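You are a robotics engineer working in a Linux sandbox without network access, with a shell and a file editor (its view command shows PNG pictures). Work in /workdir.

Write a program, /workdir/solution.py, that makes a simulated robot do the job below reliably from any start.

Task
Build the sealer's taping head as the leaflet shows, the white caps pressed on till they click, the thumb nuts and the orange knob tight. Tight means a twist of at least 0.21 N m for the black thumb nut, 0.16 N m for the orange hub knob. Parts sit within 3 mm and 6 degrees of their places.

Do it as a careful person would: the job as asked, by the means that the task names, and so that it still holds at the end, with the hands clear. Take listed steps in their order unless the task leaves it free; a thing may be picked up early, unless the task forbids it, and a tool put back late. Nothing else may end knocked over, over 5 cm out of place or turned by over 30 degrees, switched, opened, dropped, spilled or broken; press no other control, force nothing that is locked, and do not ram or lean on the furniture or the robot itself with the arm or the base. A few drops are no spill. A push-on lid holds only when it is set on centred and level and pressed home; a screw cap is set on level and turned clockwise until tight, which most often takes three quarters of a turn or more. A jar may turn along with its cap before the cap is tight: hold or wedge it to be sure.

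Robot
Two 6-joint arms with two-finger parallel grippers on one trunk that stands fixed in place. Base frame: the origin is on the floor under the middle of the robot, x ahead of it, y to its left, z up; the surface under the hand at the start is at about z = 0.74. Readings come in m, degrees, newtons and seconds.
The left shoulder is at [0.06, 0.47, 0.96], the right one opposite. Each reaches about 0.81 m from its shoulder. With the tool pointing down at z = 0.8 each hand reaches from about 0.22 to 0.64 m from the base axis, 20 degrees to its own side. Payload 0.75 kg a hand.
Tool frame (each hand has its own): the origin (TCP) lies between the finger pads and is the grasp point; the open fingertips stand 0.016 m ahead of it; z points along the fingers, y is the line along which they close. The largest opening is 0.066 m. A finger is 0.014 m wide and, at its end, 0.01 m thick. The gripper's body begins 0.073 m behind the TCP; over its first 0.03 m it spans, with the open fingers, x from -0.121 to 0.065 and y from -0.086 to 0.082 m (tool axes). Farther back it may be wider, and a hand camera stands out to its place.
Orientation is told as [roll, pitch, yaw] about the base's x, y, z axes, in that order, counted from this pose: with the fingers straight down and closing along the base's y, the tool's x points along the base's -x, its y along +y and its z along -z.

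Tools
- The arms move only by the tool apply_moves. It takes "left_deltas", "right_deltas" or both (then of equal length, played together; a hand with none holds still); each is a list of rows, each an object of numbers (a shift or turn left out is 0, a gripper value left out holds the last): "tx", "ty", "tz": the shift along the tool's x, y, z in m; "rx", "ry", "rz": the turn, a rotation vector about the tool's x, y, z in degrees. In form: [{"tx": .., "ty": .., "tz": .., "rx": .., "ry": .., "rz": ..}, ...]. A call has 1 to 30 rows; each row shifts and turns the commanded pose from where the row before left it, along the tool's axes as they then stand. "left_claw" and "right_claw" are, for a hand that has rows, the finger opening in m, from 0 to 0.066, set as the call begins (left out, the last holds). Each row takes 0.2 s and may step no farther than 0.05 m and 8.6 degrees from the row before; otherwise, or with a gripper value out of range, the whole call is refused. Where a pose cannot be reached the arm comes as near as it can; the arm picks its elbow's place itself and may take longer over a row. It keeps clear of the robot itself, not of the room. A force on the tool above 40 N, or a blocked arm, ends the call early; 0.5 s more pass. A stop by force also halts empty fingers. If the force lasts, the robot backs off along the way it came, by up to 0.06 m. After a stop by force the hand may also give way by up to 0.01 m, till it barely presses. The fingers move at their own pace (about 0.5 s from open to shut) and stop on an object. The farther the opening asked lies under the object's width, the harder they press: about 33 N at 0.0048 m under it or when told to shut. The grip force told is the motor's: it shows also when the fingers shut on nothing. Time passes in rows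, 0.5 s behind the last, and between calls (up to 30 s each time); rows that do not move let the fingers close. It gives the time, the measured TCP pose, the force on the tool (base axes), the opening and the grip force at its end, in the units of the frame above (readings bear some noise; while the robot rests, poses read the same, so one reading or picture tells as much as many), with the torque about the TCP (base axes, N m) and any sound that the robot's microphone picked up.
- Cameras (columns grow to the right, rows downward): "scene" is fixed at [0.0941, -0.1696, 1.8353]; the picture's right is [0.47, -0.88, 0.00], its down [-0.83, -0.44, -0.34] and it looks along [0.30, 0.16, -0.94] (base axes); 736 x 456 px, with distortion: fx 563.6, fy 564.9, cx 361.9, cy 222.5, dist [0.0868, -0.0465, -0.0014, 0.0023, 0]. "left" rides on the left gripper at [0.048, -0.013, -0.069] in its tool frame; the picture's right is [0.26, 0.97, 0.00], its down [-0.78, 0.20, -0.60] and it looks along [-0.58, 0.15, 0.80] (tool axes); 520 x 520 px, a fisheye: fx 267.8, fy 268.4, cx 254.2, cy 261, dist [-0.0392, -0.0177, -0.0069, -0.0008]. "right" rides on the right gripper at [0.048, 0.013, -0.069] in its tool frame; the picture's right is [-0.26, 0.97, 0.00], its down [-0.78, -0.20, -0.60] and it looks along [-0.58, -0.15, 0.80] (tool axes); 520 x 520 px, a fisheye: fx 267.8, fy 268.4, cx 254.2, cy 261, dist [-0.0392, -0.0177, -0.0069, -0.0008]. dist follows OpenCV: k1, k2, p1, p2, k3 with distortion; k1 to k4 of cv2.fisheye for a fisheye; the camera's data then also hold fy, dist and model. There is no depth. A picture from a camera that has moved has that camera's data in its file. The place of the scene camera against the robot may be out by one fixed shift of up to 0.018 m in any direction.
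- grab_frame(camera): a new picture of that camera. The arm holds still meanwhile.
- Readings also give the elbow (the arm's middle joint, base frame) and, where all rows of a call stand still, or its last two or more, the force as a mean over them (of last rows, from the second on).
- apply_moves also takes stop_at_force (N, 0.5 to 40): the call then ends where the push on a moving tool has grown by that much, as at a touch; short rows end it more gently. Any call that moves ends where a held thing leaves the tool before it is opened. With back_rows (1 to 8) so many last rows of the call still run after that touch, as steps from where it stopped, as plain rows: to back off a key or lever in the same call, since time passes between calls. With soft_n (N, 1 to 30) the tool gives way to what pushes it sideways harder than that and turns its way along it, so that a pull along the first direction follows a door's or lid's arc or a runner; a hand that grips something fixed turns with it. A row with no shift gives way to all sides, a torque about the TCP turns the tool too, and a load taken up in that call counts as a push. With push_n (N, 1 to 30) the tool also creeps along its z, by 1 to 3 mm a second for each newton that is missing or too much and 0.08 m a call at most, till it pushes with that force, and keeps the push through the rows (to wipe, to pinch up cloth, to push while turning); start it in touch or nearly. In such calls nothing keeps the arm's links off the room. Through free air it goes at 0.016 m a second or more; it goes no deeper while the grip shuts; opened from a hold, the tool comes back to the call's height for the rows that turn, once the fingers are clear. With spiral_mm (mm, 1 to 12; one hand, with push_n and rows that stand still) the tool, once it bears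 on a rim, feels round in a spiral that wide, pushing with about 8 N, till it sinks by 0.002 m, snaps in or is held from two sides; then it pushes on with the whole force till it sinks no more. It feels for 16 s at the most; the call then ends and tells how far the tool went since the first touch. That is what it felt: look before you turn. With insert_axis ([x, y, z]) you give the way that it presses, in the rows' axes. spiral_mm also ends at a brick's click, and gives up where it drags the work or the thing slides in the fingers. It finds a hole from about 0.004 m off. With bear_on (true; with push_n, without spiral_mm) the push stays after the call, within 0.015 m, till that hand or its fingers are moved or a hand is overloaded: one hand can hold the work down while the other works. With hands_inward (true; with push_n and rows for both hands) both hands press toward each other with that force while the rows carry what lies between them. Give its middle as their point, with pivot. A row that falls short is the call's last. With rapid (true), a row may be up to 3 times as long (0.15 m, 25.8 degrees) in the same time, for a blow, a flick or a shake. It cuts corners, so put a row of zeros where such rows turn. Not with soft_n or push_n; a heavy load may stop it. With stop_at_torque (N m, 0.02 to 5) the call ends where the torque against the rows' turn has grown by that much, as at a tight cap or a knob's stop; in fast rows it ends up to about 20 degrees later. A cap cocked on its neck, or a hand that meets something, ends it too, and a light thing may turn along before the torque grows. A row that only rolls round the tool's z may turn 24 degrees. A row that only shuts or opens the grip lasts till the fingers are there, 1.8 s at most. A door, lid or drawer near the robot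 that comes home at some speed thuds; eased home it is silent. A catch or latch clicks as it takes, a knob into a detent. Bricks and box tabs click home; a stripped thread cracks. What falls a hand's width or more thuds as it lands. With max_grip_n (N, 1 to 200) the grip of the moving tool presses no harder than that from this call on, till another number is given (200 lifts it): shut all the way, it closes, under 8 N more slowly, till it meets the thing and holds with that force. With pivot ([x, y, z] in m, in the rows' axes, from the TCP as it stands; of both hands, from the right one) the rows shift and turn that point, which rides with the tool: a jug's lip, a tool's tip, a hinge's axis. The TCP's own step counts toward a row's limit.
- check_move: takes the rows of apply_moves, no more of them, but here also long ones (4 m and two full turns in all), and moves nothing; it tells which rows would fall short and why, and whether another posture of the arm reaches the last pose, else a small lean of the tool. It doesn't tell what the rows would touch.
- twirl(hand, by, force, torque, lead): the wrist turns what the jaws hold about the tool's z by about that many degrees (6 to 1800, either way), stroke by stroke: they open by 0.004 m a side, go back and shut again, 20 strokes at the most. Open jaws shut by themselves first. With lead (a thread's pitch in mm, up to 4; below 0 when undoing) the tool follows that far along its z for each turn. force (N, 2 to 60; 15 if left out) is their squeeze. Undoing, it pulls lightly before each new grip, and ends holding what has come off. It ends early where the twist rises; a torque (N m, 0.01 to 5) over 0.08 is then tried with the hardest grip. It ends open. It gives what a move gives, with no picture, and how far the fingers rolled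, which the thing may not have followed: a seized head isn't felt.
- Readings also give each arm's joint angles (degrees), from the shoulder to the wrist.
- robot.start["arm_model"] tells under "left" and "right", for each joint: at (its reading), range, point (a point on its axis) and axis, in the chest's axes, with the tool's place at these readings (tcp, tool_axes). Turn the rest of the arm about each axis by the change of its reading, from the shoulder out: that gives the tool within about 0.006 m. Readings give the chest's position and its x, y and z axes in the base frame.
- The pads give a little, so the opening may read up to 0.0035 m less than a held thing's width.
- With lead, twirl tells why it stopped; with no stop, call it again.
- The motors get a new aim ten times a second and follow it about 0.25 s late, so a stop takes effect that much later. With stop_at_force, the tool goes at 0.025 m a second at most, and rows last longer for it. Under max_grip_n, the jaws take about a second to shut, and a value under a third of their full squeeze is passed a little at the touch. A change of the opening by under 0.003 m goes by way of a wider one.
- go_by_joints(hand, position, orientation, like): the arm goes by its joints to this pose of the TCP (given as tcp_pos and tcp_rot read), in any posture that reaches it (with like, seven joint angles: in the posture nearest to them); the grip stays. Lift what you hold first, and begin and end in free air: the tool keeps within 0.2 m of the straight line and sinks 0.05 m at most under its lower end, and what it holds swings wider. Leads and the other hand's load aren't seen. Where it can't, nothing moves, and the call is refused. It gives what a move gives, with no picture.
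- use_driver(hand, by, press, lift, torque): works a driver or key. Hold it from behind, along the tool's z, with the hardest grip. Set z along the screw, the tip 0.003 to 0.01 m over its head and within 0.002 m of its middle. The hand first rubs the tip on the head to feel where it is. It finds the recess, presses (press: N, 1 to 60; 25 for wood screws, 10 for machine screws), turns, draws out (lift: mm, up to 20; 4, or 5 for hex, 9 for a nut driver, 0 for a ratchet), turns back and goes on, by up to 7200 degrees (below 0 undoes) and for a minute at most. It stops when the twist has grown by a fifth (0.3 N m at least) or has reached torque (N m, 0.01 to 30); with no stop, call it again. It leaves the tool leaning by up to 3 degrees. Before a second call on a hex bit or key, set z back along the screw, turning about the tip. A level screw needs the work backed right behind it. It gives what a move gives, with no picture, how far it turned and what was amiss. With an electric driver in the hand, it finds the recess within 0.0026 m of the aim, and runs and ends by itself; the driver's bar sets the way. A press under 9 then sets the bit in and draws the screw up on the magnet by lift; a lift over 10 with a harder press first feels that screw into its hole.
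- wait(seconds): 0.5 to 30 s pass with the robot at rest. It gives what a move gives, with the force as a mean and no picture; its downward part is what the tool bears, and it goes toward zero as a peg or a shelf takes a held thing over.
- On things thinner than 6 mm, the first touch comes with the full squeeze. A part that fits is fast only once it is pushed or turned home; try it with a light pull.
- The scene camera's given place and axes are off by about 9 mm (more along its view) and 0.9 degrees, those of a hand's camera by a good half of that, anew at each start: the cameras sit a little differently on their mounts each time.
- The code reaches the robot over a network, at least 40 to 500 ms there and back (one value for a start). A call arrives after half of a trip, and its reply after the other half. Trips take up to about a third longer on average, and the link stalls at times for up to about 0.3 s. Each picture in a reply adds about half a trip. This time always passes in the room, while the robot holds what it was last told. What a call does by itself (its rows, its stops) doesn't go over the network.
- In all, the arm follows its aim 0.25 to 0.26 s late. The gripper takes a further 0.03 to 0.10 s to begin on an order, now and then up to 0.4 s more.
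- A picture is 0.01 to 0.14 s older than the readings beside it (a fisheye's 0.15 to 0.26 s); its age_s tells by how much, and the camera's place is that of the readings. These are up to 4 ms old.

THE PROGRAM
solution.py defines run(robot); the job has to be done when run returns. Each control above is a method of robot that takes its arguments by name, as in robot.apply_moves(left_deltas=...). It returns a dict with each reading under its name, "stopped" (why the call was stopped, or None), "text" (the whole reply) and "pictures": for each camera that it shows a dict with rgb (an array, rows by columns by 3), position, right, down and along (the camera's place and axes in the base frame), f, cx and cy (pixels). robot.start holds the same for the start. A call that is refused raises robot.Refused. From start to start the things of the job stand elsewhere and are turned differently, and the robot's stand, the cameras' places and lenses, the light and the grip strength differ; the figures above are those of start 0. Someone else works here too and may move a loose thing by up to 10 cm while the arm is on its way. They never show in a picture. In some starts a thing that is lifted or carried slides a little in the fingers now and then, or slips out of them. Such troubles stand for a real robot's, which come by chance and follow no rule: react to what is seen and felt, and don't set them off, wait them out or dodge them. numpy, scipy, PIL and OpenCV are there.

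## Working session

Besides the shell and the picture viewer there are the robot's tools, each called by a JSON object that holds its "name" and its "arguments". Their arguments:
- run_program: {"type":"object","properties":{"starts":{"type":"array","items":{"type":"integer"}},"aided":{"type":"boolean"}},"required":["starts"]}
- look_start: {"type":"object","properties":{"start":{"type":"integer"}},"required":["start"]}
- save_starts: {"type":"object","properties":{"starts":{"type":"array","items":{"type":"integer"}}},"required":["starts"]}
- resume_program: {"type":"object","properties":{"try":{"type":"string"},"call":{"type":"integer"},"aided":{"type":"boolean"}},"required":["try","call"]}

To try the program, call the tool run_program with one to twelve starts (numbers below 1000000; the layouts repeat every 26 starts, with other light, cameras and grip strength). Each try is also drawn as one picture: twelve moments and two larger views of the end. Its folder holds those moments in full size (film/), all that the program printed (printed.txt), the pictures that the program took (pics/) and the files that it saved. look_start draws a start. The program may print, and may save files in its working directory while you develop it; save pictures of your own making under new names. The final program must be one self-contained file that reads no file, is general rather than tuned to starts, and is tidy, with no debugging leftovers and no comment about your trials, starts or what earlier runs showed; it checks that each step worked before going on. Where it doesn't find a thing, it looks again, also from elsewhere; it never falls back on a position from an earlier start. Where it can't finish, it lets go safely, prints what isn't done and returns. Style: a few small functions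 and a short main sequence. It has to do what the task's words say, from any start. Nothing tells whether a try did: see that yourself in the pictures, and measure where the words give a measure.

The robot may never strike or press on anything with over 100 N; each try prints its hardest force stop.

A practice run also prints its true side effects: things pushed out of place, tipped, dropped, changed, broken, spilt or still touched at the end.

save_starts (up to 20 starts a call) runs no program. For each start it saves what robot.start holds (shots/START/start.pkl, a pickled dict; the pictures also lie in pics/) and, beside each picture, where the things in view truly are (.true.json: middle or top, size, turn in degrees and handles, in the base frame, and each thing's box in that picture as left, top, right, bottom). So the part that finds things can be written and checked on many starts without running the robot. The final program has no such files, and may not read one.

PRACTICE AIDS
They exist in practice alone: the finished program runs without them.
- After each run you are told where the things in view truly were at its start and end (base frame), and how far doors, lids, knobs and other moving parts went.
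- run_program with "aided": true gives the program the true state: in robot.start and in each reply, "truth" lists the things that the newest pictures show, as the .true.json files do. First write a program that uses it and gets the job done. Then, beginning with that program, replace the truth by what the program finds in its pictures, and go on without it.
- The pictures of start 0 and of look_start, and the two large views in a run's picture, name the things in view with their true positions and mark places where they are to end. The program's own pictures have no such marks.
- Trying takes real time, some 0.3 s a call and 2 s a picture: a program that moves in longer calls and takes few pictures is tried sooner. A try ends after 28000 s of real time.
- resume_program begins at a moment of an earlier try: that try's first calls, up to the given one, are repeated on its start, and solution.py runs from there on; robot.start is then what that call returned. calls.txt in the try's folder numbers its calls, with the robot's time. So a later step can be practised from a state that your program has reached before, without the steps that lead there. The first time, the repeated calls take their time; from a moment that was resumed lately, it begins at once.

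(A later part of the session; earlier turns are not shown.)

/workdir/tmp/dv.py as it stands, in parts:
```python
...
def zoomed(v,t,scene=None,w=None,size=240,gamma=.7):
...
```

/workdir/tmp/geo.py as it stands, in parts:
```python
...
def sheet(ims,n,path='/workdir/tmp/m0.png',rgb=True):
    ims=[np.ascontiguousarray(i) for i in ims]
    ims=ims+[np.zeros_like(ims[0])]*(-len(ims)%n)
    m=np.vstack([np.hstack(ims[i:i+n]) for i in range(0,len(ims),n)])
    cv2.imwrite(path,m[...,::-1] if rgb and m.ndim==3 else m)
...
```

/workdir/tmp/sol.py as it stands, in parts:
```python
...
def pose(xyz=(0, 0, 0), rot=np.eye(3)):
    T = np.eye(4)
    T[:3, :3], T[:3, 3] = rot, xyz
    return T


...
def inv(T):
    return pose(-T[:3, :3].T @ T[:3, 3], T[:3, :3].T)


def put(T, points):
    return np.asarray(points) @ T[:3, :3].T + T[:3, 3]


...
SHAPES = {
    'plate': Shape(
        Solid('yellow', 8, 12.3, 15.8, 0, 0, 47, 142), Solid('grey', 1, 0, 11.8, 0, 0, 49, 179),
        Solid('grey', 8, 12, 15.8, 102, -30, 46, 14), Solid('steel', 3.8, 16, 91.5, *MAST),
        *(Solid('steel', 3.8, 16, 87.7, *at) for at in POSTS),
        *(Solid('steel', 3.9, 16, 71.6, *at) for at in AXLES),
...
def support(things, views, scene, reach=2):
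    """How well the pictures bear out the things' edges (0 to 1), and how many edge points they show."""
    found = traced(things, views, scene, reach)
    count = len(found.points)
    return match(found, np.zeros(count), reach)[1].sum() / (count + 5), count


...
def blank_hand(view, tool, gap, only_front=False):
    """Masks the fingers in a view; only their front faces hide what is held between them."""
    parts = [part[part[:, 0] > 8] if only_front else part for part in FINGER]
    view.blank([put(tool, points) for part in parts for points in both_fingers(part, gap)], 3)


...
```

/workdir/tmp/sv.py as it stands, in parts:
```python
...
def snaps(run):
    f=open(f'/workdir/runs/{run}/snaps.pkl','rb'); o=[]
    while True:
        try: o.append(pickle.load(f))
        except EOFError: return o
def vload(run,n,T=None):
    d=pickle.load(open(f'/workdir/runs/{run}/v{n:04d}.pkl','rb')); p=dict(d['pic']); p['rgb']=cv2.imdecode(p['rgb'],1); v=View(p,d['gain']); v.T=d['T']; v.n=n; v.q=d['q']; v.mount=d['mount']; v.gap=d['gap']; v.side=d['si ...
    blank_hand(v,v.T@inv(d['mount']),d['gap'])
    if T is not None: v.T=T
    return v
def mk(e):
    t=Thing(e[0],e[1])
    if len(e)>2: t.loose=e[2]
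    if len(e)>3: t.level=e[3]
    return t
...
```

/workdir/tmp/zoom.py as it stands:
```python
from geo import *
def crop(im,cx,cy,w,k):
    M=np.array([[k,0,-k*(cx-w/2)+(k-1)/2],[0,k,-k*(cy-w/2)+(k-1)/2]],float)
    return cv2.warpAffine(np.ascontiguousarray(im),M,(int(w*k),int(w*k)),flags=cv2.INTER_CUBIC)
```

```bash
cd /workdir && for s in 0 16 2 9 1 4 11 14; do n=$(grep -n 'MOVE nut' runs/012_start$s/log.txt | head -1 | cut -d: -f1); [ -n "$n" ] && { echo == $s; tail -n +$n runs/012_start$s/log.txt | grep -v ' free n\|  cam \|STROKE [1-9]\|claw=0\| \. \[' | grep -A400 'MOVE nut' | grep -B2 -A2 'push_n' | grep -v '^--' | sed 's/  */ /g; s/the [a-z]* tool went since the first touch//; s/T\[[^]]*\]//; s/push_n=8 //' | cut -c1-190 | head -60; }; done
```

```text
== 0
 192 450.4 l touch n1 to [467.5 183.1 829.7] miss [0.3 -1.1 -0.1][-0.1 -0.1 -0.3] F[2.6 -2.3 5.0] 
 193 452.2 l touch n3 to [467.8 182.0 821.7] miss [1.3 -0.9 4.0][-0.1 -0.3 -0.2] F[3.3 -3.2 14.6] 
 194 469.1 call spiral_mm=3 gap 27.0 grip 33.0 F[-9.5 4.2 7.5]  : [-0.0015, 0.0015, -0.0003]
 194 469.1 pressed to [467.6 182.6 825.5]
 196 479.4 l touch n16 to [467.5 183.1 824.7] miss [-4.9 1.9 -0.7][0.6 1.4 0.9] F[-26.9 15.4 6.1] 
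 319 775.9 r touch n1 to [467.0 -84.9 829.7] miss [0.9 -0.1 0.4][0.0 -0.2 0.0] F[4.4 1.1 3.8] 
 320 777.7 r touch n3 to [467.9 -85.0 821.7] miss [0.5 0.3 7.9][0.4 -0.1 -0.3] F[6.2 1.3 17.8] 
 321 794.6 call spiral_mm=3 gap 26.3 grip 32.8 F[6.1 5.4 16.9]  : [0.0001, -0.0005, 0.0]
 321 794.6 pressed to [468.7 -85.2 829.6]
 322 796.6 AIM_AT
 331 810.1 r touch n2 to [467.0 -84.9 829.7] miss [0.1 -0.0 -0.5][0.3 -0.2 -0.5] F[9.3 8.4 2.6] 
 332 811.9 r touch n3 to [467.2 -84.9 821.7] miss [0.4 0.3 7.0][0.1 -0.2 0.1] F[6.6 1.5 15.6] 
 333 828.8 call spiral_mm=4 gap 26.2 grip 32.5 F[12.5 13.4 10.5]  : [-0.0003, -0.0001, -0.0028]
 333 828.8 pressed to [467.3 -84.8 826.2]
 334 830.8 AIM_AT
 381 957.6 call gap 26.4 grip 30.9 F[-5.4 -4.3 2.3]  stopped in row 4 (right hand): the force on the tool passed its limit at 45 N
 381 957.6 r touch n7 to [474.0 -85.7 821.7] miss [-0.2 0.1 21.1][0.1 -0.1 0.1] F[-5.4 -4.3 2.3] 
 382 971.8 call spiral_mm=3 gap 26.4 grip 30.9 F[10.3 3.7 14.8]  : [-0.0062, 0.0094, 0.0005]
 382 971.8 pressed to [469.1 -75.4 843.2]
 383 973.9 AIM_AT
 393 990.0 call gap 26.3 grip 30.5 F[-5.5 -3.5 4.4]  stopped in row 7 (right hand): the force on the tool passed its limit at 45 N
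 393 990.0 r touch n7 to [469.4 -79.8 821.7] miss [-0.2 0.2 21.3][0.4 0.3 -0.0] F[-5.5 -3.5 4.4] 
 394 1007.4 call spiral_mm=4 gap 26.3 grip 30.5 F[9.9 9.8 11.3]  : [-0.0031, -0.0071, -0.0006]
 394 1007.4 pressed to [467.4 -85.6 842.4]
 395 1009.5 AIM_AT
== 16
 208 475.9 l touch n1 to [418.4 133.7 829.7] miss [-0.6 0.2 -1.7][0.1 0.0 0.2] F[2.4 -3.1 2.9] 
 209 477.7 l touch n3 to [417.7 133.9 821.7] miss [1.6 -1.5 5.0][-0.4 -0.5 -0.4] F[2.2 -4.6 13.3] 
 210 494.5 call spiral_mm=3 gap 26.4 grip 29.3 F[-12.3 12.0 15.3]  : [0.0, -0.0001, -0.0017]
 210 494.5 pressed to [419.5 132.2 825.1]
 212 506.0 l touch n16 to [418.4 133.7 824.3] miss [2.5 -2.2 -0.5][-0.3 -0.1 0.1] F[-13.0 10.1 8.1] 
 335 793.9 r touch n1 to [417.8 -134.3 829.7] miss [0.2 -0.5 -1.3][0.0 -0.0 0.0] F[-4.7 -4.0 1.1] 
 336 795.7 r touch n3 to [418.0 -134.9 821.7] miss [0.7 0.5 5.1][0.1 -0.3 -0.0] F[3.0 2.4 16.1] 
 337 812.5 call spiral_mm=3 gap 26.6 grip 29.4 F[-15.8 -13.3 14.0]  : [0.0001, 0.0, -0.0017]
 337 812.5 pressed to [418.5 -134.1 824.8]
 339 822.3 r touch n16 to [417.8 -134.3 824.0] miss [-0.4 -1.8 -0.5][-0.8 0.7 0.5] F[-19.1 -17.1 8.2] 
 476 1201.1 r touch n2 to [341.1 11.8 829.7] miss [-1.7 1.6 8.3][0.1 0.3 0.6] F[0.5 0.1 3.7] 
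 477 1203.7 r touch n6 to [339.4 13.5 821.7] miss [-5.2 2.2 13.0][0.1 1.0 1.2] F[1.4 3.7 0.9] 
 478 1216.3 call spiral_mm=3 gap 26.0 grip 29.1 F[0.3 -0.4 0.1]  right hand out of reach, approached as far as the arm can: row 1, 2 (row 1: the arm would meet the robot's body; short by 0.0
 478 1216.3 pressed to [332.7 14.8 832.5]
 479 1218.3 AIM_AT
 488 1230.0 r touch n3 to [340.8 9.8 834.9] miss [-0.4 -2.1 5.1][-1.5 1.9 -0.0] F[-0.3 -2.6 1.7] 
 489 1232.9 r touch n7 to [340.4 7.7 821.7] miss [-8.6 -1.2 8.8][-1.8 2.8 1.3] F[-0.9 -3.8 0.5] 
 490 1245.5 call spiral_mm=4 gap 26.0 grip 29.4 F[-1.9 -2.7 0.2]  right hand out of reach, approached as far as the arm can: row 1, 2 (row 1: the arm would meet the robot's body; short by 0.
 490 1245.5 pressed to [332.0 7.3 831.0]
 491 1247.5 AIM_AT
 500 1257.3 r touch n2 to [346.0 9.6 835.9] miss [4.9 -2.4 6.0][0.2 -0.2 -0.5] F[0.7 -1.5 3.0] 
 501 1259.9 r touch n7 to [350.9 7.2 821.7] miss [3.0 -2.7 8.5][-0.2 -1.4 -0.9] F[0.5 -1.2 2.3] 
 502 1277.5 call spiral_mm=6 gap 26.1 grip 28.5 F[6.6 9.6 9.5]  right hand out of reach, approached as far as the arm can: row 2 (row 2: the arm would meet the robot's body; short by 0.0 m a
 502 1277.5 pressed to [358.0 3.9 821.8]
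 503 1278.3 call stop_at_torque=0.3 gap 26.1 grip 29.4 F[6.9 9.6 9.6]  right hand out of reach, approached as far as the arm can: row 1 (row 1: the arm would meet the robot's body; short by 
== 2
 261 574.1 l touch n1 to [417.8 235.2 829.7] miss [-0.4 -0.0 -0.2][-0.1 0.2 -0.1] F[0.5 0.8 3.2] 
 262 575.9 l touch n3 to [417.5 235.2 821.7] miss [1.2 -0.9 5.5][-0.2 -0.4 -0.0] F[-0.9 0.5 13.7] 
 263 592.7 call spiral_mm=3 gap 27.1 grip 20.7 F[-10.2 9.7 13.5]  : [0.0, -0.0001, -0.002]
 263 592.7 pressed to [418.8 234.1 825.2]
 265 602.3 l touch n16 to [417.8 235.2 824.4] miss [1.9 -2.6 -0.6][-0.4 -0.5 0.5] F[-9.5 8.3 4.5] 
 386 927.3 r touch n1 to [418.3 -32.8 829.7] miss [-2.0 -0.9 -1.4][-0.6 0.3 0.2] F[-8.0 -10.5 -0.3] 
 387 929.1 r touch n3 to [416.4 -33.7 821.7] miss [2.1 0.8 4.5][0.4 -0.6 -0.3] F[7.1 7.9 9.7] 
 388 945.2 call spiral_mm=3 gap 26.3 grip 21.0 F[7.4 9.8 6.8]  : [0.0, 0.0004, -0.0023] | stopped in row 2 (right hand): the force on the tool passed its limit at 40 N
 388 945.2 pressed to [418.3 -32.9 823.6]
 390 955.8 r touch n16 to [418.3 -32.8 822.8] miss [0.5 -2.2 0.0][-0.3 0.2 -0.4] F[-8.3 -11.7 7.2] 
 515 1251.8 r touch n1 to [341.1 113.0 829.7] miss [0.8 0.8 0.6][0.5 -0.1 0.1] F[9.9 18.1 -2.4] 
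 516 1253.8 r touch n3 to [341.8 113.8 821.7] miss [0.5 0.5 5.6][0.3 -0.1 0.1] F[3.3 1.8 13.2] 
 517 1266.5 call spiral_mm=3 gap 26.3 grip 20.9 F[-1.3 -1.8 -2.8]  : [-0.0002, 0.0013, -0.0022] | stopped in row 2 (right hand): it sank and bears again, or is held from two sides
 517 1266.5 pressed to [342.1 116.0 825.3]
 518 1270.5 r touch n4 to [341.1 113.0 825.1] miss [3.0 1.0 0.1][0.5 0.1 -0.3] F[-2.3 -11.6 0.7] 
== 9
 231 533.5 r touch n2 to [342.5 -103.5 815.6] miss [-0.9 -0.1 -0.8][-0.3 0.2 0.0] F[0.2 -2.6 1.4] 
 232 535.4 r touch n3 to [341.6 -103.6 807.6] miss [0.4 2.5 5.7][0.5 -0.3 0.0] F[1.0 0.8 12.7] 
 233 549.8 call spiral_mm=3 gap 47.3 grip 26.6 F[0.9 2.6 5.2]  : [0.0041, 0.0037, -0.0513] | stopped in row 2 (right hand): it sank and bears again, or is held from two sides
 233 549.8 pressed to [346.1 -97.5 762.0]
 233 549.8 LOWER
 253 588.7 r touch n1 to [342.0 5.0 823.6] miss [-0.8 -0.5 -2.4][-0.0 0.2 -0.1] F[-5.3 -10.0 1.2] 
 254 590.4 r touch n2 to [341.2 4.5 815.6] miss [0.4 1.0 0.4][0.1 -0.1 0.0] F[1.1 0.4 2.9] 
 255 593.0 call push_n=25 gap 17.3 grip 27.0 F[-4.9 -4.0 28.2]  heard: snap
 255 593.0 pressed to [339.0 13.5 809.0]
 256 595.5 CHECK_SEATED
 284 653.5 l touch n1 to [341.3 6.0 823.6] miss [-0.8 -2.7 3.7][-0.4 -0.3 -0.4] F[-8.8 10.4 10.7] 
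 285 655.5 l touch n4 to [340.5 3.3 815.6] miss [2.6 -2.9 10.6][-1.0 -0.5 0.0] F[-1.2 -4.8 16.7] 
 286 658.3 call spiral_mm=3 gap 16.8 grip 26.6 F[5.6 -11.2 4.9]  : [-0.001, 0.0032, -0.009] | stopped in row 2 (left hand): it sank and bears again, or is held from two sides
 286 658.3 pressed to [341.9 4.0 817.3]
 287 660.9 call push_n=25 gap 16.9 grip 26.9 F[0.4 -0.6 22.4]  
 287 660.9 pressed to [346.6 -2.8 816.2]
 288 662.2 CHECK_SEATED
 319 747.6 r touch n1 to [346.1 -0.9 823.6] miss [0.0 0.2 0.9][0.1 -0.1 0.1] F[2.1 4.1 -3.6] 
 320 749.7 r touch n3 to [346.1 -0.7 815.6] miss [0.4 0.6 3.5][0.5 -0.2 -0.3] F[-0.6 -0.4 7.7] 
 321 760.1 call spiral_mm=3 gap 17.1 grip 26.9 F[-7.7 -5.0 14.1]  : [-0.0033, 0.0074, -0.0032]
 321 760.1 pressed to [343.6 7.5 816.0]
 322 762.8 call push_n=25 gap 17.3 grip 27.5 F[2.7 6.9 12.4]  
 322 762.8 pressed to [354.0 16.1 802.6]
 323 764.6 CHECK_SEATED
 492 1184.6 r touch n1 to [465.9 8.2 813.6] miss [-0.4 -0.1 -0.7][-0.0 0.0 0.1] F[2.4 3.3 4.6] 
 493 1186.4 r touch n3 to [465.5 8.1 805.6] miss [1.7 2.2 5.5][0.7 -0.4 -0.3] F[3.9 4.6 6.5] 
 494 1194.1 call spiral_mm=3 gap 22.0 grip 27.1 F[-0.6 0.5 -0.6]  : [-0.0011, 0.0044, -0.0163] | stopped in row 2 (right hand): it sank and bears again, or is held from two sides
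 494 1194.1 pressed to [464.6 21.3 771.7]
 494 1194.1 LOWER
== 1
 261 569.8 l touch n1 to [468.7 183.9 829.7] miss [0.0 0.3 0.8][0.1 -0.1 0.1] F[0.5 0.6 3.2] 
 262 571.6 l touch n3 to [468.8 184.2 821.7] miss [0.7 -1.4 4.6][-0.1 -0.4 -0.3] F[3.3 -2.6 14.3] 
 263 588.4 call spiral_mm=3 gap 26.4 grip 29.3 F[4.6 -18.7 13.3]  : [0.0003, 0.0005, -0.0014]
 263 588.4 pressed to [469.7 182.7 824.9]
 265 596.6 l touch n16 to [468.7 183.9 824.0] miss [0.9 -1.8 0.5][-0.7 -0.0 0.4] F[-12.2 -7.3 -1.5] 
 379 868.2 r touch n1 to [468.5 -84.1 829.7] miss [0.2 0.2 1.4][0.1 0.0 0.1] F[9.1 8.7 -3.1] 
 380 870.4 r touch n4 to [468.7 -83.9 821.7] miss [0.0 -0.4 4.8][0.0 -0.2 -0.0] F[-1.8 -3.6 9.8] 
 381 887.2 call spiral_mm=3 gap 27.5 grip 28.9 F[-2.8 -1.3 12.3]  : [-0.0003, 0.0, -0.003]
 381 887.2 pressed to [469.4 -83.9 823.5]
 383 895.8 r touch n16 to [468.5 -84.1 822.7] miss [0.9 -1.0 -0.6][-0.0 -0.2 0.5] F[-4.8 -6.3 7.6] 
 501 1174.4 r touch n1 to [391.7 62.0 829.7] miss [0.1 -0.2 0.7][-0.1 0.2 -0.1] F[1.1 0.8 2.8] 
 502 1176.2 r touch n3 to [391.7 61.8 821.7] miss [0.9 0.6 5.2][0.3 -0.1 -0.1] F[3.0 0.5 13.3] 
 503 1187.1 call spiral_mm=3 gap 27.0 grip 28.7 F[4.1 3.7 4.8]  : [-0.0001, 0.0001, -0.0012] | stopped in row 2 (right hand): it sank and bears again, or is held from two sides
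 503 1187.1 pressed to [392.8 63.2 826.0]
 504 1189.1 AIM_AT
 511 1199.2 r touch n1 to [391.7 62.0 829.7] miss [0.1 -0.4 -0.3][-0.0 0.2 -0.2] F[-8.3 -11.9 0.8] 
 512 1201.0 r touch n3 to [391.8 61.6 821.7] miss [0.8 1.0 5.1][0.4 -0.1 -0.4] F[1.3 -1.3 10.3] 
 513 1211.9 call spiral_mm=4 gap 27.0 grip 29.2 F[-0.5 -0.6 4.2]  : [-0.0001, 0.0003, -0.0013] | stopped in row 2 (right hand): it sank and bears again, or is held from two sides
 513 1211.9 pressed to [392.7 63.4 825.7]
 514 1213.9 AIM_AT
== 4
 185 454.4 l touch n1 to [468.3 183.8 829.7] miss [0.1 0.0 -0.6][0.0 0.2 -0.1] F[9.5 -7.1 -1.8] 
 186 456.6 l touch n3 to [468.4 183.9 821.7] miss [0.8 -0.4 6.0][-0.1 -0.4 -0.0] F[-0.7 0.6 14.5] 
 187 473.7 call spiral_mm=3 gap 26.3 grip 33.2 F[7.0 -4.0 12.1]  : [-0.0008, 0.0018, -0.0005]
 187 473.7 pressed to [468.5 185.3 827.6]
 188 475.9 AIM_AT
 197 491.2 l touch n1 to [468.3 183.8 829.7] miss [2.3 -1.2 1.7][-0.3 -0.3 -0.1] F[-0.8 1.5 -5.0] 
 198 493.6 l touch n4 to [470.6 182.7 821.7] miss [-0.1 0.9 4.9][-0.1 -0.3 -0.0] F[0.6 -3.0 15.6] 
 199 510.6 call spiral_mm=4 gap 26.6 grip 33.6 F[-0.3 -0.6 4.2]  : [-0.0005, 0.0003, -0.002] | stopped in row 2 (left hand): it sank and bears again, or is held from two sides
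 199 510.6 pressed to [471.1 183.4 825.2]
 201 520.6 l touch n16 to [468.3 183.8 824.4] miss [0.6 0.1 -0.4][-0.1 -0.1 0.5] F[-12.1 8.1 0.9] 
 322 862.0 l touch n1 to [468.3 183.8 829.7] miss [0.2 -0.5 1.5][-0.0 -0.3 -0.1] F[6.6 0.0 10.2] 
 323 864.2 l touch n4 to [468.5 183.4 821.7] miss [0.4 -0.5 9.5][-0.2 -0.1 -0.2] F[-3.0 5.9 15.1] 
 324 881.2 call spiral_mm=3 gap 26.4 grip 33.2 F[9.2 -9.6 9.1]  : [-0.0028, -0.0006, -0.0015]
 324 881.2 pressed to [466.6 181.3 830.0]
 325 883.5 AIM_AT
 332 895.5 l touch n1 to [468.3 183.8 829.7] miss [-0.6 -0.5 1.5][-0.3 0.1 0.2] F[-4.9 0.5 5.5] 
 333 897.7 l touch n4 to [467.7 183.4 821.7] miss [0.3 -0.7 9.2][-0.6 0.1 0.2] F[-1.1 1.4 15.5] 
 334 914.8 call spiral_mm=4 gap 26.4 grip 32.7 F[19.9 -6.7 8.2]  : [0.003, 0.0061, -0.0006]
 334 914.8 pressed to [471.6 188.0 830.3]
 335 917.0 AIM_AT
 344 933.3 l touch n1 to [468.3 183.8 829.7] miss [1.6 -1.3 3.9][-0.5 -0.3 0.1] F[12.7 -1.0 14.7] 
 345 935.5 l touch n4 to [469.9 182.5 821.7] miss [0.3 -0.5 11.7][-0.2 -0.2 -0.1] F[-4.8 6.1 19.7] 
 346 952.6 call spiral_mm=6 gap 26.1 grip 33.2 F[1.2 -3.8 10.7]  : [-0.0046, -0.0016, -0.0009]
 346 952.6 pressed to [465.3 179.9 832.7]
 347 954.8 RECOVER the nut did not go onto its post
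 407 1140.4 l touch n2 to [468.3 183.8 829.7] miss [2.3 -0.9 5.9][-0.2 -0.6 0.2] F[-1.0 0.9 22.3] 
 408 1142.8 l touch n5 to [470.6 182.9 821.7] miss [3.2 -2.2 12.5][-0.6 -0.9 -0.2] F[-2.3 2.1 30.4] 
 409 1159.8 call spiral_mm=3 gap 26.2 grip 32.9 F[-14.3 7.5 10.9]  : [-0.0005, 0.0026, -0.0002]
 409 1159.8 pressed to [472.5 183.4 834.4]
 410 1162.0 AIM_AT
 419 1177.9 l touch n1 to [468.3 183.8 829.7] miss [2.4 -0.5 3.3][-0.2 -0.6 0.2] F[6.8 -3.4 23.6] 
 420 1180.2 l touch n4 to [470.6 183.4 821.7] miss [1.0 -0.0 8.7][-0.0 -0.7 -0.3] F[0.7 0.2 33.8] 
 421 1197.2 call spiral_mm=4 gap 26.2 grip 33.0 F[13.2 -5.3 13.4]  : [-0.0025, -0.0022, -0.0001]
 421 1197.2 pressed to [468.3 181.8 830.6]
 422 1199.4 AIM_AT
 431 1215.4 l touch n1 to [468.3 183.8 829.7] miss [1.3 0.3 3.1][0.1 -0.2 0.1] F[-11.5 9.3 5.7] 
 432 1217.6 l touch n4 to [469.6 184.1 821.7] miss [0.7 -0.0 10.6][-0.2 -0.5 0.2] F[-1.5 -1.3 22.4] 
 433 1234.7 call spiral_mm=6 gap 26.2 grip 32.8 F[9.9 -1.8 11.7]  : [0.0002, -0.0039, 0.0002]
 433 1234.7 pressed to [470.4 180.6 833.2]
 434 1236.9 RECOVER the nut did not go onto its post
 459 1308.3 l touch n2 to [468.3 183.8 829.7] miss [2.2 -0.9 6.0][-0.5 -0.6 -0.1] F[1.9 -2.7 25.6] 
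 460 1310.8 l touch n5 to [470.5 182.9 821.7] miss [1.1 -0.7 12.4][-0.3 -0.6 0.1] F[-5.7 2.2 31.2] 
 461 1327.8 call spiral_mm=3 gap 26.2 grip 33.1 F[-9.2 7.8 12.0]  : [0.0025, -0.0003, -0.0001]
 461 1327.8 pressed to [473.6 182.1 834.2]
 462 1330.0 AIM_AT
 472 1347.6 call gap 26.3 grip 33.0 F[-0.3 -0.8 5.0]  stopped in row 7 (left hand): the force on the tool passed its limit at 45 N
 472 1347.6 l touch n5 to [470.1 182.2 821.7] miss [0.4 -0.4 13.3][0.0 -0.4 0.0] F[-0.3 -0.8 5.0] 
 473 1362.8 call spiral_mm=4 gap 26.4 grip 33.3 F[-16.2 9.6 10.8]  : [0.0037, 0.0091, -0.0001]
 473 1362.8 pressed to [475.4 190.1 835.0]
 474 1365.1 AIM_AT
 483 1380.7 l touch n2 to [468.3 183.8 829.7] miss [4.1 -0.8 5.6][-0.5 -0.7 0.2] F[12.2 -5.9 24.8] 
 484 1383.2 l touch n5 to [472.3 183.1 821.7] miss [0.5 -0.1 13.2][0.2 -0.5 -0.1] F[-1.8 1.3 39.1] 
 485 1400.2 call spiral_mm=6 gap 26.3 grip 33.3 F[7.1 -12.9 12.9]  : [-0.008, -0.0022, 0.0]
 485 1400.2 pressed to [464.1 180.9 835.3]
 486 1402.5 RECOVER the nut did not go onto its post
== 14
 302 771.4 l touch n1 to [418.1 133.8 829.7] miss [0.2 -0.2 0.5][0.1 -0.2 -0.2] F[-1.5 1.8 2.3] 
 303 773.3 l touch n3 to [418.3 133.6 821.7] miss [1.1 -1.3 5.5][-0.3 -0.1 -0.1] F[0.6 -3.4 13.1] 
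 304 790.2 call spiral_mm=3 gap 26.3 grip 32.9 F[-4.8 1.0 3.7]  : [-0.002, 0.0025, -0.0016]
 304 790.2 pressed to [417.1 134.8 825.7]
 305 792.3 AIM_AT
 314 805.9 l touch n1 to [418.1 133.8 829.7] miss [0.4 -0.2 -0.6][-0.2 -0.0 0.2] F[-2.7 3.4 2.3] 
 315 807.8 l touch n3 to [418.4 133.6 821.7] miss [0.4 -0.4 5.5][-0.2 -0.2 -0.0] F[1.3 -1.4 12.2] 
 316 822.2 call spiral_mm=4 gap 26.2 grip 32.6 F[-1.0 -1.1 4.9]  : [-0.0004, 0.0022, -0.0018] | stopped in row 2 (left hand): it sank and bears again, or is held from two sides
 316 822.2 pressed to [418.2 135.5 825.4]
 318 830.9 l touch n16 to [418.1 133.8 824.6] miss [-1.5 0.2 0.1][0.2 -0.1 -0.3] F[-12.4 12.3 1.0] 
 436 1139.5 r touch n1 to [418.2 -134.2 829.7] miss [0.6 0.1 -1.0][0.1 0.2 -0.3] F[2.1 1.0 0.1] 
 437 1141.4 r touch n3 to [418.8 -134.1 821.7] miss [0.4 0.0 6.7][0.1 -0.1 -0.0] F[-0.7 -2.0 13.6] 
 438 1158.2 call spiral_mm=3 gap 26.5 grip 32.8 F[-4.4 17.2 15.3]  : [0.0001, -0.0003, -0.0017]
 438 1158.2 pressed to [419.2 -134.0 826.7]
 439 1160.4 AIM_AT
 468 1223.0 r touch n1 to [418.2 -134.2 829.7] miss [-0.7 -0.9 -1.0][-0.3 0.1 0.1] F[-2.0 -2.4 3.0] 
 469 1224.9 r touch n3 to [417.5 -135.1 821.7] miss [1.8 1.2 6.2][0.5 -0.5 -0.1] F[0.2 -0.3 15.0] 
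 470 1241.9 call spiral_mm=3 gap 26.4 grip 33.2 F[-7.9 -6.5 6.2]  : [0.0, 0.0, -0.0012]
 470 1241.9 pressed to [418.7 -133.8 826.5]
 471 1244.0 AIM_AT
 502 1321.7 r touch n3 to [418.2 -134.2 829.7] miss [3.0 2.7 12.7][1.1 -1.0 -0.1] F[0.4 0.5 5.2] 
 503 1324.6 r touch n7 to [421.2 -131.6 821.7] miss [1.4 0.4 20.2][1.1 -0.5 -0.3] F[-4.0 -8.1 37.2] 
 504 1332.9 call spiral_mm=3 gap 26.3 grip 33.3 F[-12.1 -11.0 12.7]  : [-0.0064, 0.0071, -0.0002]
 504 1332.9 pressed to [415.5 -124.5 842.0]
 505 1335.1 AIM_AT
```

```bash
cd /workdir && grep -h -o 'heard: [a-z ,]*' runs/01[12]_*/log.txt | sort | uniq -c; cat tmp/t20.py tmp/t22.py tmp/sv.py; cat tmp/dv.py; ls runs/009_start5 | head; ls tmp/*.pkl
```

```text
      1 heard: snap
      1 heard: thud, thud
from dv import *
class FA:
    def __init__(s,side): s.side=side; s.model=Model(side,np.eye(4))
ARMS=[FA('left'),FA('right')]
def seats(P):
    A=[P@pose((*PIVOTS[0],16),turn('z',212)),P@pose((*PIVOTS[1],16),turn('z',148))]
    a,b=put(A[0],(BLACK_PIN_AT,0,14)),put(A[1],(BLUE_PIN_AT,0,14))
    o=[('black arm',A[0],56),('blue arm',A[1],56),('link',pose((a+b)/2,turn('z',np.degrees(np.arctan2(*(a-b)[1::-1])))),14.5),
       ('red roller',A[0]@pose((85,0,6)),60),('black roller',A[1]@pose((85,0,6)),60),('cap',A[0]@pose((85,0,58)),8),('cap',A[1]@pose((85,0,58)),8)]
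    o+=[(k,P@pose((*at,16)),56) for k,at in zip(('white roller','brass roller','white roller'),AXLES)]+[('tube',P@pose((*at,16)),72) for at in POSTS]
    o+=[('cover',P@pose((0,0,76)),12)]+[('nut',P@pose((*at,80)),8) for at in POSTS]+[('hub',P@pose((*MAST,16)),76),('roll',P@pose((*MAST,20)),41),('knob',P@pose((*MAST,82)),10)]
    return o
def tilt(T): 
    return np.degrees(np.arccos(-T[2,2]))*(1 if T[2,0]<=0 else -1)
if __name__=='__main__':
  for s in map(int,sys.argv[1:]):
    S=scene_of(s); P=S[0].T; c=grid(*(np.arange(a,b,3) for a,b in zip(Volume.LOW[:2],Volume.HIGH[:2]))); ot=np.uint8((c[...,0]>P[0,3]-160)&(abs(c[...,1]-P[1,3])<645)); t0=time.time(); o=''
    for kind,seat,entry in seats(P):
        C=[t for t in S if t.kind==kind and t.loose]
        if not C: continue
        t=min(C,key=lambda t:length(t.centre-seat[:3,3])); ter=Terrain([x for x in S if x is not t]); o+=' | '+kind+('' if t.T[2,2]>.95 else '(%.0f)'%np.degrees(np.arccos(t.T[2,2])))
        for n in range(4):
            m=plan_move(ARMS,ter,free_spots(ter,ot,length(t.shape.rims[:,:2]-t.shape.centre[:2]).max()),t,seat,entry)
            if not np.isfinite(m.cost): o+=' FAIL'; t.T=seat; break
            o+=' %s%.1f[%.0f>%.0f]'%(m.arm.side[0],m.cost,tilt(m.source@m.grasp),tilt(m.target@m.grasp)); t.T=m.target
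            if m.final: break
            a=np.degrees(np.arccos(t.T[2,2].clip(-1,1)))
            if 5<a<30: t.T=resting(kind,t.centre[:2],UPRIGHT)
            if a>95: t.T=resting(kind,t.centre[:2],turn('z',np.degrees(np.arctan2(t.T[1,2],t.T[0,2])))@LYING)
        t.loose=False
    print(s,P[:2,3].round(),'%.0fs'%(time.time()-t0),o.replace(' roller',''))
from t20 import *
s=int(sys.argv[1]); want=sys.argv[2]
S=scene_of(s); P=S[0].T; c=grid(*(np.arange(a,b,3) for a,b in zip(Volume.LOW[:2],Volume.HIGH[:2]))); ot=np.uint8((c[...,0]>P[0,3]-160)&(abs(c[...,1]-P[1,3])<645))
k=int(sys.argv[3]) if len(sys.argv)>3 else 0
for kind,seat,entry in seats(P):
    C=[t for t in S if t.kind==kind and t.loose]; t=min(C,key=lambda t:length(t.centre-seat[:3,3]))
    if kind==want:
        if not k: break
        k-=1
    t.T=seat; t.loose=False
ter=Terrain([x for x in S if x is not t]); G,hc=grasps_of(kind); print(kind,t.centre,seat[:3,3])
def rep(name,T,lift,room):
    tools=T@G; st=np.array([strain(a.model.joints(tools)) for a in ARMS]); st2=st+np.array([strain(a.model.joints(raised(tools,lift))) for a in ARMS])
    ok=np.isfinite(st2).any(0)&(tools[...,2,2]<-.087)&(abs(tools[...,2,1])<.3); X=tools[ok]; it=ter.drawn([Thing(kind,T)])
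    if not len(X): print(name,'none reach',np.isfinite(st).any(0).sum()); return
    f=ter.depths(X,finger_points(HOLDS[kind].width+7),ter.for_fingers[:1],[it]); b=ter.depths(X,BODY,ter.for_body[:1],[it+3])
    print(name,'reach',np.isfinite(st).any(0).sum(),ok.sum(),'fing ter/self',(f[0]<=0).sum(),(f[1]<=0).sum(),'body',(b[0]<=0).sum(),(b[1]<=0).sum(),'min depth',[round(float(x.min()),1) for x in f+b],'tilts',sorted({round(tilt(x)) for x in X[(np.max(f+b,0)<=0)[:,0]]}))
    cost=grasp_costs(ARMS,ter,Thing(kind,T),tools,lift,room)[0]; print('   finite',np.isfinite(cost).sum((1,2)),'best',cost.min((1,2)),'sweep',sweeps(cost).max((1,2)))
for T in equivalents(t): rep('source',T,30,SIDE_ROOM)
for d in (0,12,24): rep('drop%d'%d,raised(seat,d),entry+25-d,SIDE_ROOM[:1])
print('near',[(o.kind,o.centre.round()) for o in S if o is not t and o.shape.distance(put(inv(o.T),t.centre))<45])
from dv import *
def snaps(run):
    f=open(f'/workdir/runs/{run}/snaps.pkl','rb'); o=[]
    while True:
        try: o.append(pickle.load(f))
        except EOFError: return o
def vload(run,n,T=None):
    d=pickle.load(open(f'/workdir/runs/{run}/v{n:04d}.pkl','rb')); p=dict(d['pic']); p['rgb']=cv2.imdecode(p['rgb'],1); v=View(p,d['gain']); v.T=d['T']; v.n=n; v.q=d['q']; v.mount=d['mount']; v.gap=d['gap']; v.side=d['side']
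    blank_hand(v,v.T@inv(d['mount']),d['gap'])
    if T is not None: v.T=T
    return v
def mk(e):
    t=Thing(e[0],e[1])
    if len(e)>2: t.loose=e[2]
    if len(e)>3: t.level=e[3]
    return t
def state(run,n):
    S=[s for s in snaps(run) if s['views'][-1][0]==n]
    if not S: return vload(run,n),[],[]
    s=S[-1]; sc=[mk(e) for e in s['scene']]; return vload(run,n,s['views'][-1][1]),sc,[sc[k] for x in S for k in x["ks"]]
if __name__=='__main__':
    ims=[]; run=sys.argv[1]; k=float(sys.argv[2])
    for a in sys.argv[3:]:
        if 'start' in a: run=a; continue
        v,sc,th=state(run,int(a.rstrip('r'))); im=overlay(v,[] if a[-1]=='r' else th,sc,k,False).copy(); cv2.putText(im,a,(5,20),0,.6,(255,255,0),2); ims.append(im)
    import os; os.system('rm -f /workdir/tmp/m0.png'); sheet(ims,min(len(ims),int(1600/(520*k))))
from sol import *
from geo import log,start,sheet,truth
from zoom import crop
import pickle,sys,time
np.set_printoptions(precision=2,suppress=True,linewidth=200)
R0=np.diag([-1.,1,-1])
from models0 import NAMES
def tcp(st,h): return pose(1000*np.array(st[h+'_tcp_pos']),turn('xyz',st[h+'_tcp_rot'])@R0)
_m={}
def mounts(s,h):
    if (s,h) not in _m:
        st=start(s); v=View(st['pictures'][h]); told=inv(tcp(st,h))@v.T; _m[s,h]=told,true_mount(v,told,66)
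    return _m[s,h]
def mkview(l,s):
    h=l['cam']; told,m=mounts(s,h); v=View(l['pic']); v.read=v.T@inv(told); v.T=v.read@m; v.mount=m; v.hand=h; v.q=l['st'][h+'_joint angles']
    blank_hand(v,v.read,l['st'][h+'_finger_gap']*1000); return v
def overlay(v,things,scene,k=1.5,dim=True):
    im=(255*(np.clip(v.rgb,0,255)/255.)**.8*(np.where(v.clear,1,.6)[...,None] if dim else 1)).astype(np.uint8); im=cv2.resize(im,None,fx=k,fy=k,interpolation=cv2.INTER_CUBIC)
    for t in things:
        f=trace(v,*visible_edges(v,t,scene),2)
        if not len(f.points): continue
        w=match(f,np.zeros(len(f.points)),2)[1]
        for u,wi in zip(v.pixels(f.points),w): cv2.circle(im,tuple(np.rint(((u+.5)*k-.5)*16).astype(int)),9,(0,255,255) if wi>.25 else (255,0,255),-1,cv2.LINE_AA,4)
    return im[::-1,::-1]
def truth_things(s,SH):
    out=[]
    for t in truth(s%26):
        n=NAMES[t['name']].replace('_',' ')
        if t['tilt']>1: continue
        sh=SH[n]; P=sh.rims[:,:3]; c=(P.min(0)+P.max(0))/2
        if n in('hub','knob'): c[:2]=0
        R=turn('z',t['yaw']+(90 if n=='cover' else 0)); p=1000*np.array(t['centre'])-R@c; p[2]=1000*t['foot_top_z'][0]
        th=Thing(n,pose(p,R)); th.shape=sh; out.append(th)
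    return out
def coarse_cam(v,things,scene,sig=(10,10,10,2,2,2),rng=np.random.default_rng(0)):
    E=[]
    for t in things:
        p,n,c,o=visible_edges(v,t,scene); k=np.flatnonzero(o&~np.isin(c,('steel','hole','bush','core','grey')))
        k=k[np.linspace(0,len(k)-1,min(len(k),int(8+t.shape.radius/4))).astype(int)]; E.append((p[k],n[k],c[k]))
    p,n,c=map(np.concatenate,zip(*E)); x=np.zeros(6); C=np.diag(np.square(sig)).astype(float); e=v.eye.copy()
    if len(p)<10: return
    for dl in (6,5,4,3,2):
        X=rng.multivariate_normal(x,C,2000); R=spin(X[:,3:]); sc=-.1*((X/sig)**2).sum(1)
        for side in(-1,1):
            code=v.at(v.code,v.pixels((p+side*dl*n-e)@R.transpose(0,2,1)+e+X[:,None,:3]))
            for col in set(c): sc-=side*COLOURS[col][code[:,c==col]].sum(1)
        B=X[np.argsort(-sc)[:40]]; x=B.mean(0); C=np.cov(B.T)*1.5+np.diag([.3]*3+[.005]*3)
    v.T=inv(pose(e+x[:3],spin(x[3:]))@pose(-e))@v.T
def survey(s):
    d=pickle.load(open(f'/workdir/runs/009_start{s}/survey.pkl','rb'))
    for l in d['log']:
        if l['kind']=='pic': l['pic']['rgb']=cv2.imdecode(l['pic']['rgb'],1)
    return d['log']
def calibrated(s,order=(3,4,12,13,14,2,5)):
    import os
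    V=[mkview(l,s) for l in survey(s) if l['kind']=='pic']; f=f'/workdir/tmp/cal{s}.pkl'
    for v in V: v.q=joints_of(v.hand,v.read)
    if os.path.exists(f): plT,M=pickle.load(open(f,'rb')); plate=Thing('plate',plT)
    else:
        M={h:Model(h,mounts(s,h)[1]) for h in('left','right')}; plate=None
        for o,h in((0,'left'),(16,'right')):
            m=M[h]
            for k in order:
                v=V[o+k]
                if not m.sightings: p=first_sight_of_plate(v); plate=plate or p
                else: v.T=m.tool(v.q)@m.mount; p=plate
                if plate_in_view(v,p)<.3: continue
                info=fit_camera(v,[p],[],(10,10,10,2,2,2),20); c,n=support([p],[v],[])
                if c>.35: m.add_sighting(v.q,inv(p.T)@v.T,info); calibrate([x for x in M.values() if x.sightings],plate,False)
        pickle.dump((plate.T,M),open(f,'wb'))
    for v in V: v.T=M[v.hand].tool(v.q)@M[v.hand].mount
    return V,plate,M
def plate_in_view(v,p): return v.at(v.clear,v.pixels(put(p.T,p.shape.rims[::5,:3]))).mean()
def orth(V,x0,x1,y0,y1,z,res=1.,q=None):
    P=grid(np.arange(x1,x0,-res),np.arange(y1,y0,-res),[z])[:,:,0]; A=[]
    for v in V:
        u=v.pixels(P); im=cv2.remap(v.rgb,u.astype(np.float32),None,cv2.INTER_LINEAR); d=length(P-v.eye); ok=(v.at(v.clear,u)>0)&(d<1.6*(v.eye[2]-z))
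        im[~ok]=np.nan; A.append(im)
    import warnings; warnings.simplefilter('ignore')
    return np.nan_to_num(np.nanmedian(A,0)).clip(0,255).astype(np.uint8)
def tri(obs,z=None):
    f=lambda p: np.concatenate([v.pixels(np.array([p[0],p[1],z or p[2]]))-u for v,u in obs]+[[p[2]*1e-6]])
    r=least_squares(f,(600.,10,800),diff_step=1e-3); return r.x,abs(r.fun).max()
def scene_of(s): return [Thing(*x) for x in pickle.load(open(f'/workdir/tmp/scene{s}.pkl','rb'))]
def zoomed(v,t,scene=None,w=None,size=240,gamma=.7):
    u=v.pixels(t.centre); w=w or 2.8*t.shape.radius*268/length(t.centre-v.eye); k=size/w
    im=crop((255*(v.rgb.clip(0,255)/255)**gamma).astype(np.uint8),u[0],u[1],w,k); im=cv2.resize(im,(size,size))
    if scene is not None:
        f=trace(v,*visible_edges(v,t,scene),2)
        if len(f.points):
            for p,wi in zip(v.pixels(f.points),match(f,np.zeros(len(f.points)),2)[1]): cv2.circle(im,tuple(np.rint(((p-u+w/2)*k+(k-1)/2)*16).astype(int)),14,(0,255,255) if wi>.25 else (255,0,255),-1,cv2.LINE_AA,4)
    return im[::-1,::-1]
calls.txt
film
film.png
pics
printed.txt
solution.py
survey.pkl
tmp/all.pkl
tmp/c9a.pkl
tmp/c9b.pkl
tmp/cal13.pkl
tmp/cal14.pkl
tmp/cal16.pkl
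tmp/cal17.pkl
tmp/cal18.pkl
tmp/cal19.pkl
tmp/cal20.pkl
tmp/cal21.pkl
tmp/cal22.pkl
tmp/cal24.pkl
tmp/cal5.pkl
tmp/cal6.pkl
tmp/cams.pkl
tmp/cols.pkl
tmp/keep.pkl
tmp/mounts.pkl
tmp/mv.pkl
tmp/scene13.pkl
tmp/scene14.pkl
tmp/scene16.pkl
tmp/scene17.pkl
tmp/scene18.pkl
tmp/scene19.pkl
tmp/scene20.pkl
tmp/scene21.pkl
tmp/scene22.pkl
tmp/scene24.pkl
tmp/scene5.pkl
tmp/scene6.pkl
```

```bash
cd /workdir && grep -h 'SEATED ' runs/012_*/log.txt | grep -v CHECK | sed 's/  */ /g' | cut -d' ' -f4- | sort | cut -c1-110
```

```text
NOT SEATED cap [1.5 -1.7 7.4][1.8 -0.7 45.2] lifted 7.7 sup 0.53
NOT SEATED link [-0.1 0.7 6.2][1.7 1.5 0.1] lifted 9.2 sup 0.57
NOT SEATED link [-0.6 -2.2 8.0][2.7 -1.7 -1.6] lifted 11.4 sup 0.77
NOT SEATED nut [0.9 0.2 3.4][-0.3 1.0 28.9] lifted 3.6 sup 0.25
NOT SEATED red roller [0.0 -2.2 3.6][3.9 3.8 -74.9] lifted 5.7 sup 0.45
SEATED black arm [-0.1 0.2 0.5][-0.1 0.2 -0.2] lifted 0.6 sup 0.31
SEATED black arm [0.2 -0.0 0.1][-0.1 -0.0 0.9] lifted 0.2 sup 0.35
SEATED black roller [0.3 -1.7 0.8][2.6 -5.1 148.4] lifted 2.6 sup 0.51
SEATED blue arm [-0.2 -0.3 -0.9][-0.1 -0.0 -0.7] lifted -0.8 sup 0.39
SEATED blue arm [0.5 -0.1 0.0][0.1 -0.5 -0.1] lifted 0.8 sup 0.47
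SEATED brass roller [-0.0 -0.0 0.7][0.5 -0.4 -104.9] lifted 0.9 sup 0.23
SEATED cap [0.3 -0.8 0.1][0.2 0.7 -29.9] lifted 0.2 sup 0.43
SEATED cover [-0.6 0.3 0.7][0.1 0.3 0.1] lifted 1.4 sup 0.61
SEATED cover [-0.7 0.2 1.7][0.1 0.4 -0.2] lifted 2.5 sup 0.64
SEATED cover [-1.1 0.7 0.6][0.0 0.3 -0.0] lifted 1.1 sup 0.66
SEATED cover [0.1 0.9 0.7][0.0 0.4 -0.1] lifted 1.2 sup 0.69
SEATED cover [0.6 -0.7 1.1][0.2 0.6 0.2] lifted 2.2 sup 0.73
SEATED cover [1.2 -0.6 0.4][0.0 0.4 -0.1] lifted 0.9 sup 0.70
SEATED hub [-0.8 -0.1 0.8][-0.5 -0.3 77.4] lifted 1.2 sup 0.30
SEATED hub [0.2 0.6 -0.6][-0.2 -0.1 60.8] lifted -0.4 sup 0.29
SEATED link [-0.4 1.1 -1.6][-0.0 0.8 0.1] lifted 0.0 sup 0.61
SEATED link [0.2 1.1 -0.1][0.9 -0.9 -0.1] lifted 1.8 sup 0.61
SEATED nut [-0.2 -0.3 0.4][0.5 -0.3 -0.8] lifted 0.5 sup 0.25
SEATED nut [-0.4 0.2 -1.5][-0.5 -0.1 111.2] lifted -1.3 sup 0.22
SEATED nut [-0.4 0.6 -0.6][-0.6 -0.1 50.3] lifted -0.5 sup 0.23
SEATED nut [0.2 -0.5 -1.0][0.5 -0.1 70.3] lifted -0.8 sup 0.26
SEATED nut [0.3 0.2 -0.9][-0.2 0.1 -15.0] lifted -0.9 sup 0.25
SEATED nut [0.4 0.3 -0.0][-0.1 0.4 36.1] lifted 0.1 sup 0.28
SEATED nut [0.8 0.1 -0.6][0.3 0.7 40.3] lifted -0.4 sup 0.29
SEATED nut [1.1 0.0 3.0][0.5 1.2 46.4] lifted 3.3 sup 0.25
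SEATED red roller [-0.4 1.9 -0.5][-0.6 -0.1 -74.3] lifted -0.3 sup 0.75
SEATED red roller [-1.0 -1.9 0.6][1.7 6.3 -149.8] lifted 2.6 sup 0.52
SEATED tube [-0.1 -0.6 1.0][0.2 -1.1 -15.3] lifted 1.1 sup 0.51
SEATED tube [-0.1 -0.6 1.3][0.1 -0.4 59.3] lifted 1.4 sup 0.53
SEATED tube [-0.2 -0.3 0.4][-0.2 -1.4 -165.0] lifted 0.5 sup 0.39
SEATED tube [-0.2 -0.7 0.1][-0.0 -0.6 -0.0] lifted 0.2 sup 0.54
SEATED tube [-0.3 -0.3 0.8][0.3 -0.4 -135.3] lifted 0.8 sup 0.54
SEATED tube [-0.3 -0.7 0.2][-0.8 -0.2 167.3] lifted 0.3 sup 0.52
SEATED tube [-0.3 0.3 1.8][0.0 -0.8 90.4] lifted 1.9 sup 0.50
SEATED tube [-0.4 -0.5 1.4][-0.1 -0.3 59.6] lifted 1.4 sup 0.54
SEATED tube [-0.5 -0.1 0.4][0.9 -0.3 -45.1] lifted 0.6 sup 0.53
SEATED tube [-0.5 0.2 0.4][0.0 -0.5 14.7] lifted 0.4 sup 0.55
SEATED tube [-0.6 -0.6 0.1][-0.2 -0.2 30.2] lifted 0.1 sup 0.49
SEATED tube [-0.6 -0.6 1.5][0.0 0.7 -15.7] lifted 1.6 sup 0.48
SEATED tube [-0.6 0.0 1.0][0.6 -0.5 -105.0] lifted 1.1 sup 0.56
SEATED tube [0.2 0.6 1.3][0.7 -0.8 0.1] lifted 1.4 sup 0.47
SEATED tube [0.3 -0.2 1.2][-1.4 0.6 -134.9] lifted 1.4 sup 0.48
SEATED tube [0.3 0.1 0.4][1.0 -0.6 -45.0] lifted 0.5 sup 0.48
SEATED tube [0.5 -0.1 0.6][0.1 1.3 150.0] lifted 0.7 sup 0.41
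SEATED tube [0.6 0.2 1.0][-0.2 -0.6 120.7] lifted 1.1 sup 0.49
SEATED white roller [0.1 0.3 0.3][-0.5 -0.3 15.1] lifted 0.4 sup 0.37
```

```bash
cd /workdir && cat > tmp/t32.py <<'E'
from sv import *
import glob,collections
# support of fitted things by kind and situation
R=collections.defaultdict(list); import os
CACHE='/workdir/tmp/snapset.pkl'
if not os.path.exists(CACHE):
    out=[]
    for run in sorted(glob.glob('/workdir/runs/012_*')):
        run=run.split('/')[-1]; cnt=collections.Counter()
        for s in snaps(run):
            if s['tag']=='cam' or not s['ks']: continue
            e=s['scene'][s['ks'][0]]; z=put(e[1],SHAPES[e[0]].centre)[2]
            sit='grip' if s['tag']=='grip' else 'seat' if (z>781 and 'tube' not in e[0] or e[0]=='tube' and z>783 or e[0]=='link' and z>770) else 'table'
            cnt[e[0],sit]+=1
            if cnt[e[0],sit]<=4: out.append((run,sit,s))
    pickle.dump(out,open(CACHE,'wb'))
def load(run,sit,s):
    n,T=s['views'][-1]; v=vload(run,n,T); sc=[mk(e) for e in s['scene']]; t=sc[s['ks'][0]]
    if sit=='grip': blank_hand(v,v.T@inv(v.mount),v.gap,True); sc=[]
    return v,t,sc
SET=pickle.load(open(CACHE,'rb'))
if __name__=='__main__':
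  rng=np.random.default_rng(0)
  for run,sit,s in SET:
    v,t,sc=load(run,sit,s); a=support([t],[v],sc)[0]; T=t.T; b=[]
    for k in range(3):
        ang=rng.uniform(0,6.28); t.T=pose((6*np.cos(ang),6*np.sin(ang),rng.choice([-4,4])))@T; b.append(support([t],[v],sc)[0])
    R[t.kind,sit].append((a,np.mean(b)))
  for k in sorted(R): a=np.array(R[k]); print('%-14s %-6s n%2d'%(*k,len(a)),'min %.2f med %.2f'%(a[:,0].min(),np.median(a[:,0])),' off %.2f'%a[:,1].mean())
E
cd tmp && time python3 t32.py > base32.txt; cat base32.txt
```

```text
black arm      grip   n 5 min 0.31 med 0.35  off 0.09
black arm      seat   n 8 min 0.12 med 0.37  off 0.09
black arm      table  n 6 min 0.40 med 0.43  off 0.09
black roller   grip   n 6 min 0.61 med 0.66  off 0.04
black roller   seat   n 2 min 0.05 med 0.28  off 0.03
black roller   table  n 6 min 0.41 med 0.65  off 0.07
blue arm       grip   n 7 min 0.41 med 0.42  off 0.09
blue arm       seat   n 8 min 0.18 med 0.30  off 0.07
blue arm       table  n10 min 0.43 med 0.47  off 0.08
brass roller   grip   n 2 min 0.29 med 0.30  off 0.06
brass roller   seat   n 1 min 0.23 med 0.23  off 0.06
brass roller   table  n 2 min 0.36 med 0.37  off 0.06
cap            grip   n 5 min 0.21 med 0.28  off 0.03
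cap            seat   n 4 min 0.48 med 0.57  off 0.04
cap            table  n 6 min 0.45 med 0.50  off 0.07
cover          grip   n12 min 0.37 med 0.53  off 0.06
cover          seat   n 6 min 0.61 med 0.67  off 0.10
cover          table  n12 min 0.67 med 0.72  off 0.09
hub            grip   n 5 min 0.35 med 0.36  off 0.04
hub            seat   n 2 min 0.29 med 0.29  off 0.06
hub            table  n 8 min 0.34 med 0.38  off 0.07
link           grip   n 6 min 0.47 med 0.53  off 0.07
link           seat   n 5 min 0.57 med 0.57  off 0.09
link           table  n 4 min 0.49 med 0.55  off 0.04
nut            grip   n25 min 0.17 med 0.26  off 0.04
nut            seat   n10 min 0.21 med 0.25  off 0.03
nut            table  n26 min 0.19 med 0.38  off 0.05
red roller     grip   n 8 min 0.71 med 0.73  off 0.05
red roller     seat   n 5 min 0.46 med 0.70  off 0.07
red roller     table  n 6 min 0.00 med 0.76  off 0.04
roll           grip   n 2 min 0.28 med 0.31  off 0.07
roll           table  n 4 min 0.40 med 0.42  off 0.10
tube           grip   n24 min 0.41 med 0.52  off 0.10
tube           seat   n18 min 0.39 med 0.50  off 0.11
tube           table  n24 min 0.37 med 0.47  off 0.10
white roller   grip   n 4 min 0.40 med 0.49  off 0.04
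white roller   seat   n 4 min 0.03 med 0.41  off 0.04
white roller   table  n 2 min 0.73 med 0.73  off 0.05
real	0m7.416s
user	0m6.974s
sys	0m0.295s
```

```bash
cd /workdir && cat > tmp/t33.py <<'E'
from t32 import *
want=[tuple(a.split(':')) for a in sys.argv[1:]]; ims=[]
for kind,sit0,cnt in want:
    L=[x for x in SET if x[1]==sit0 and x[2]['scene'][x[2]['ks'][0]][0]==kind.replace('_',' ')]
    for run,sit,s in L[::max(1,len(L)//int(cnt))][:int(cnt)]:
        v,t,sc=load(run,sit,s); im=zoomed(v,t,sc,size=260).copy(); cv2.putText(im,'%s %d %.2f'%(run[9:],v.n,support([t],[v],sc)[0]),(3,14),0,.45,(255,255,0),1); ims.append(im)
os.system('rm -f /workdir/tmp/m0.png'); sheet(ims,6)
E
cd tmp && python3 t33.py nut:grip:6 nut:seat:4 cap:grip:2 brass_roller:seat:1 hub:seat:1 roll:grip:1 nut:table:3
```

```text
(no output)
```

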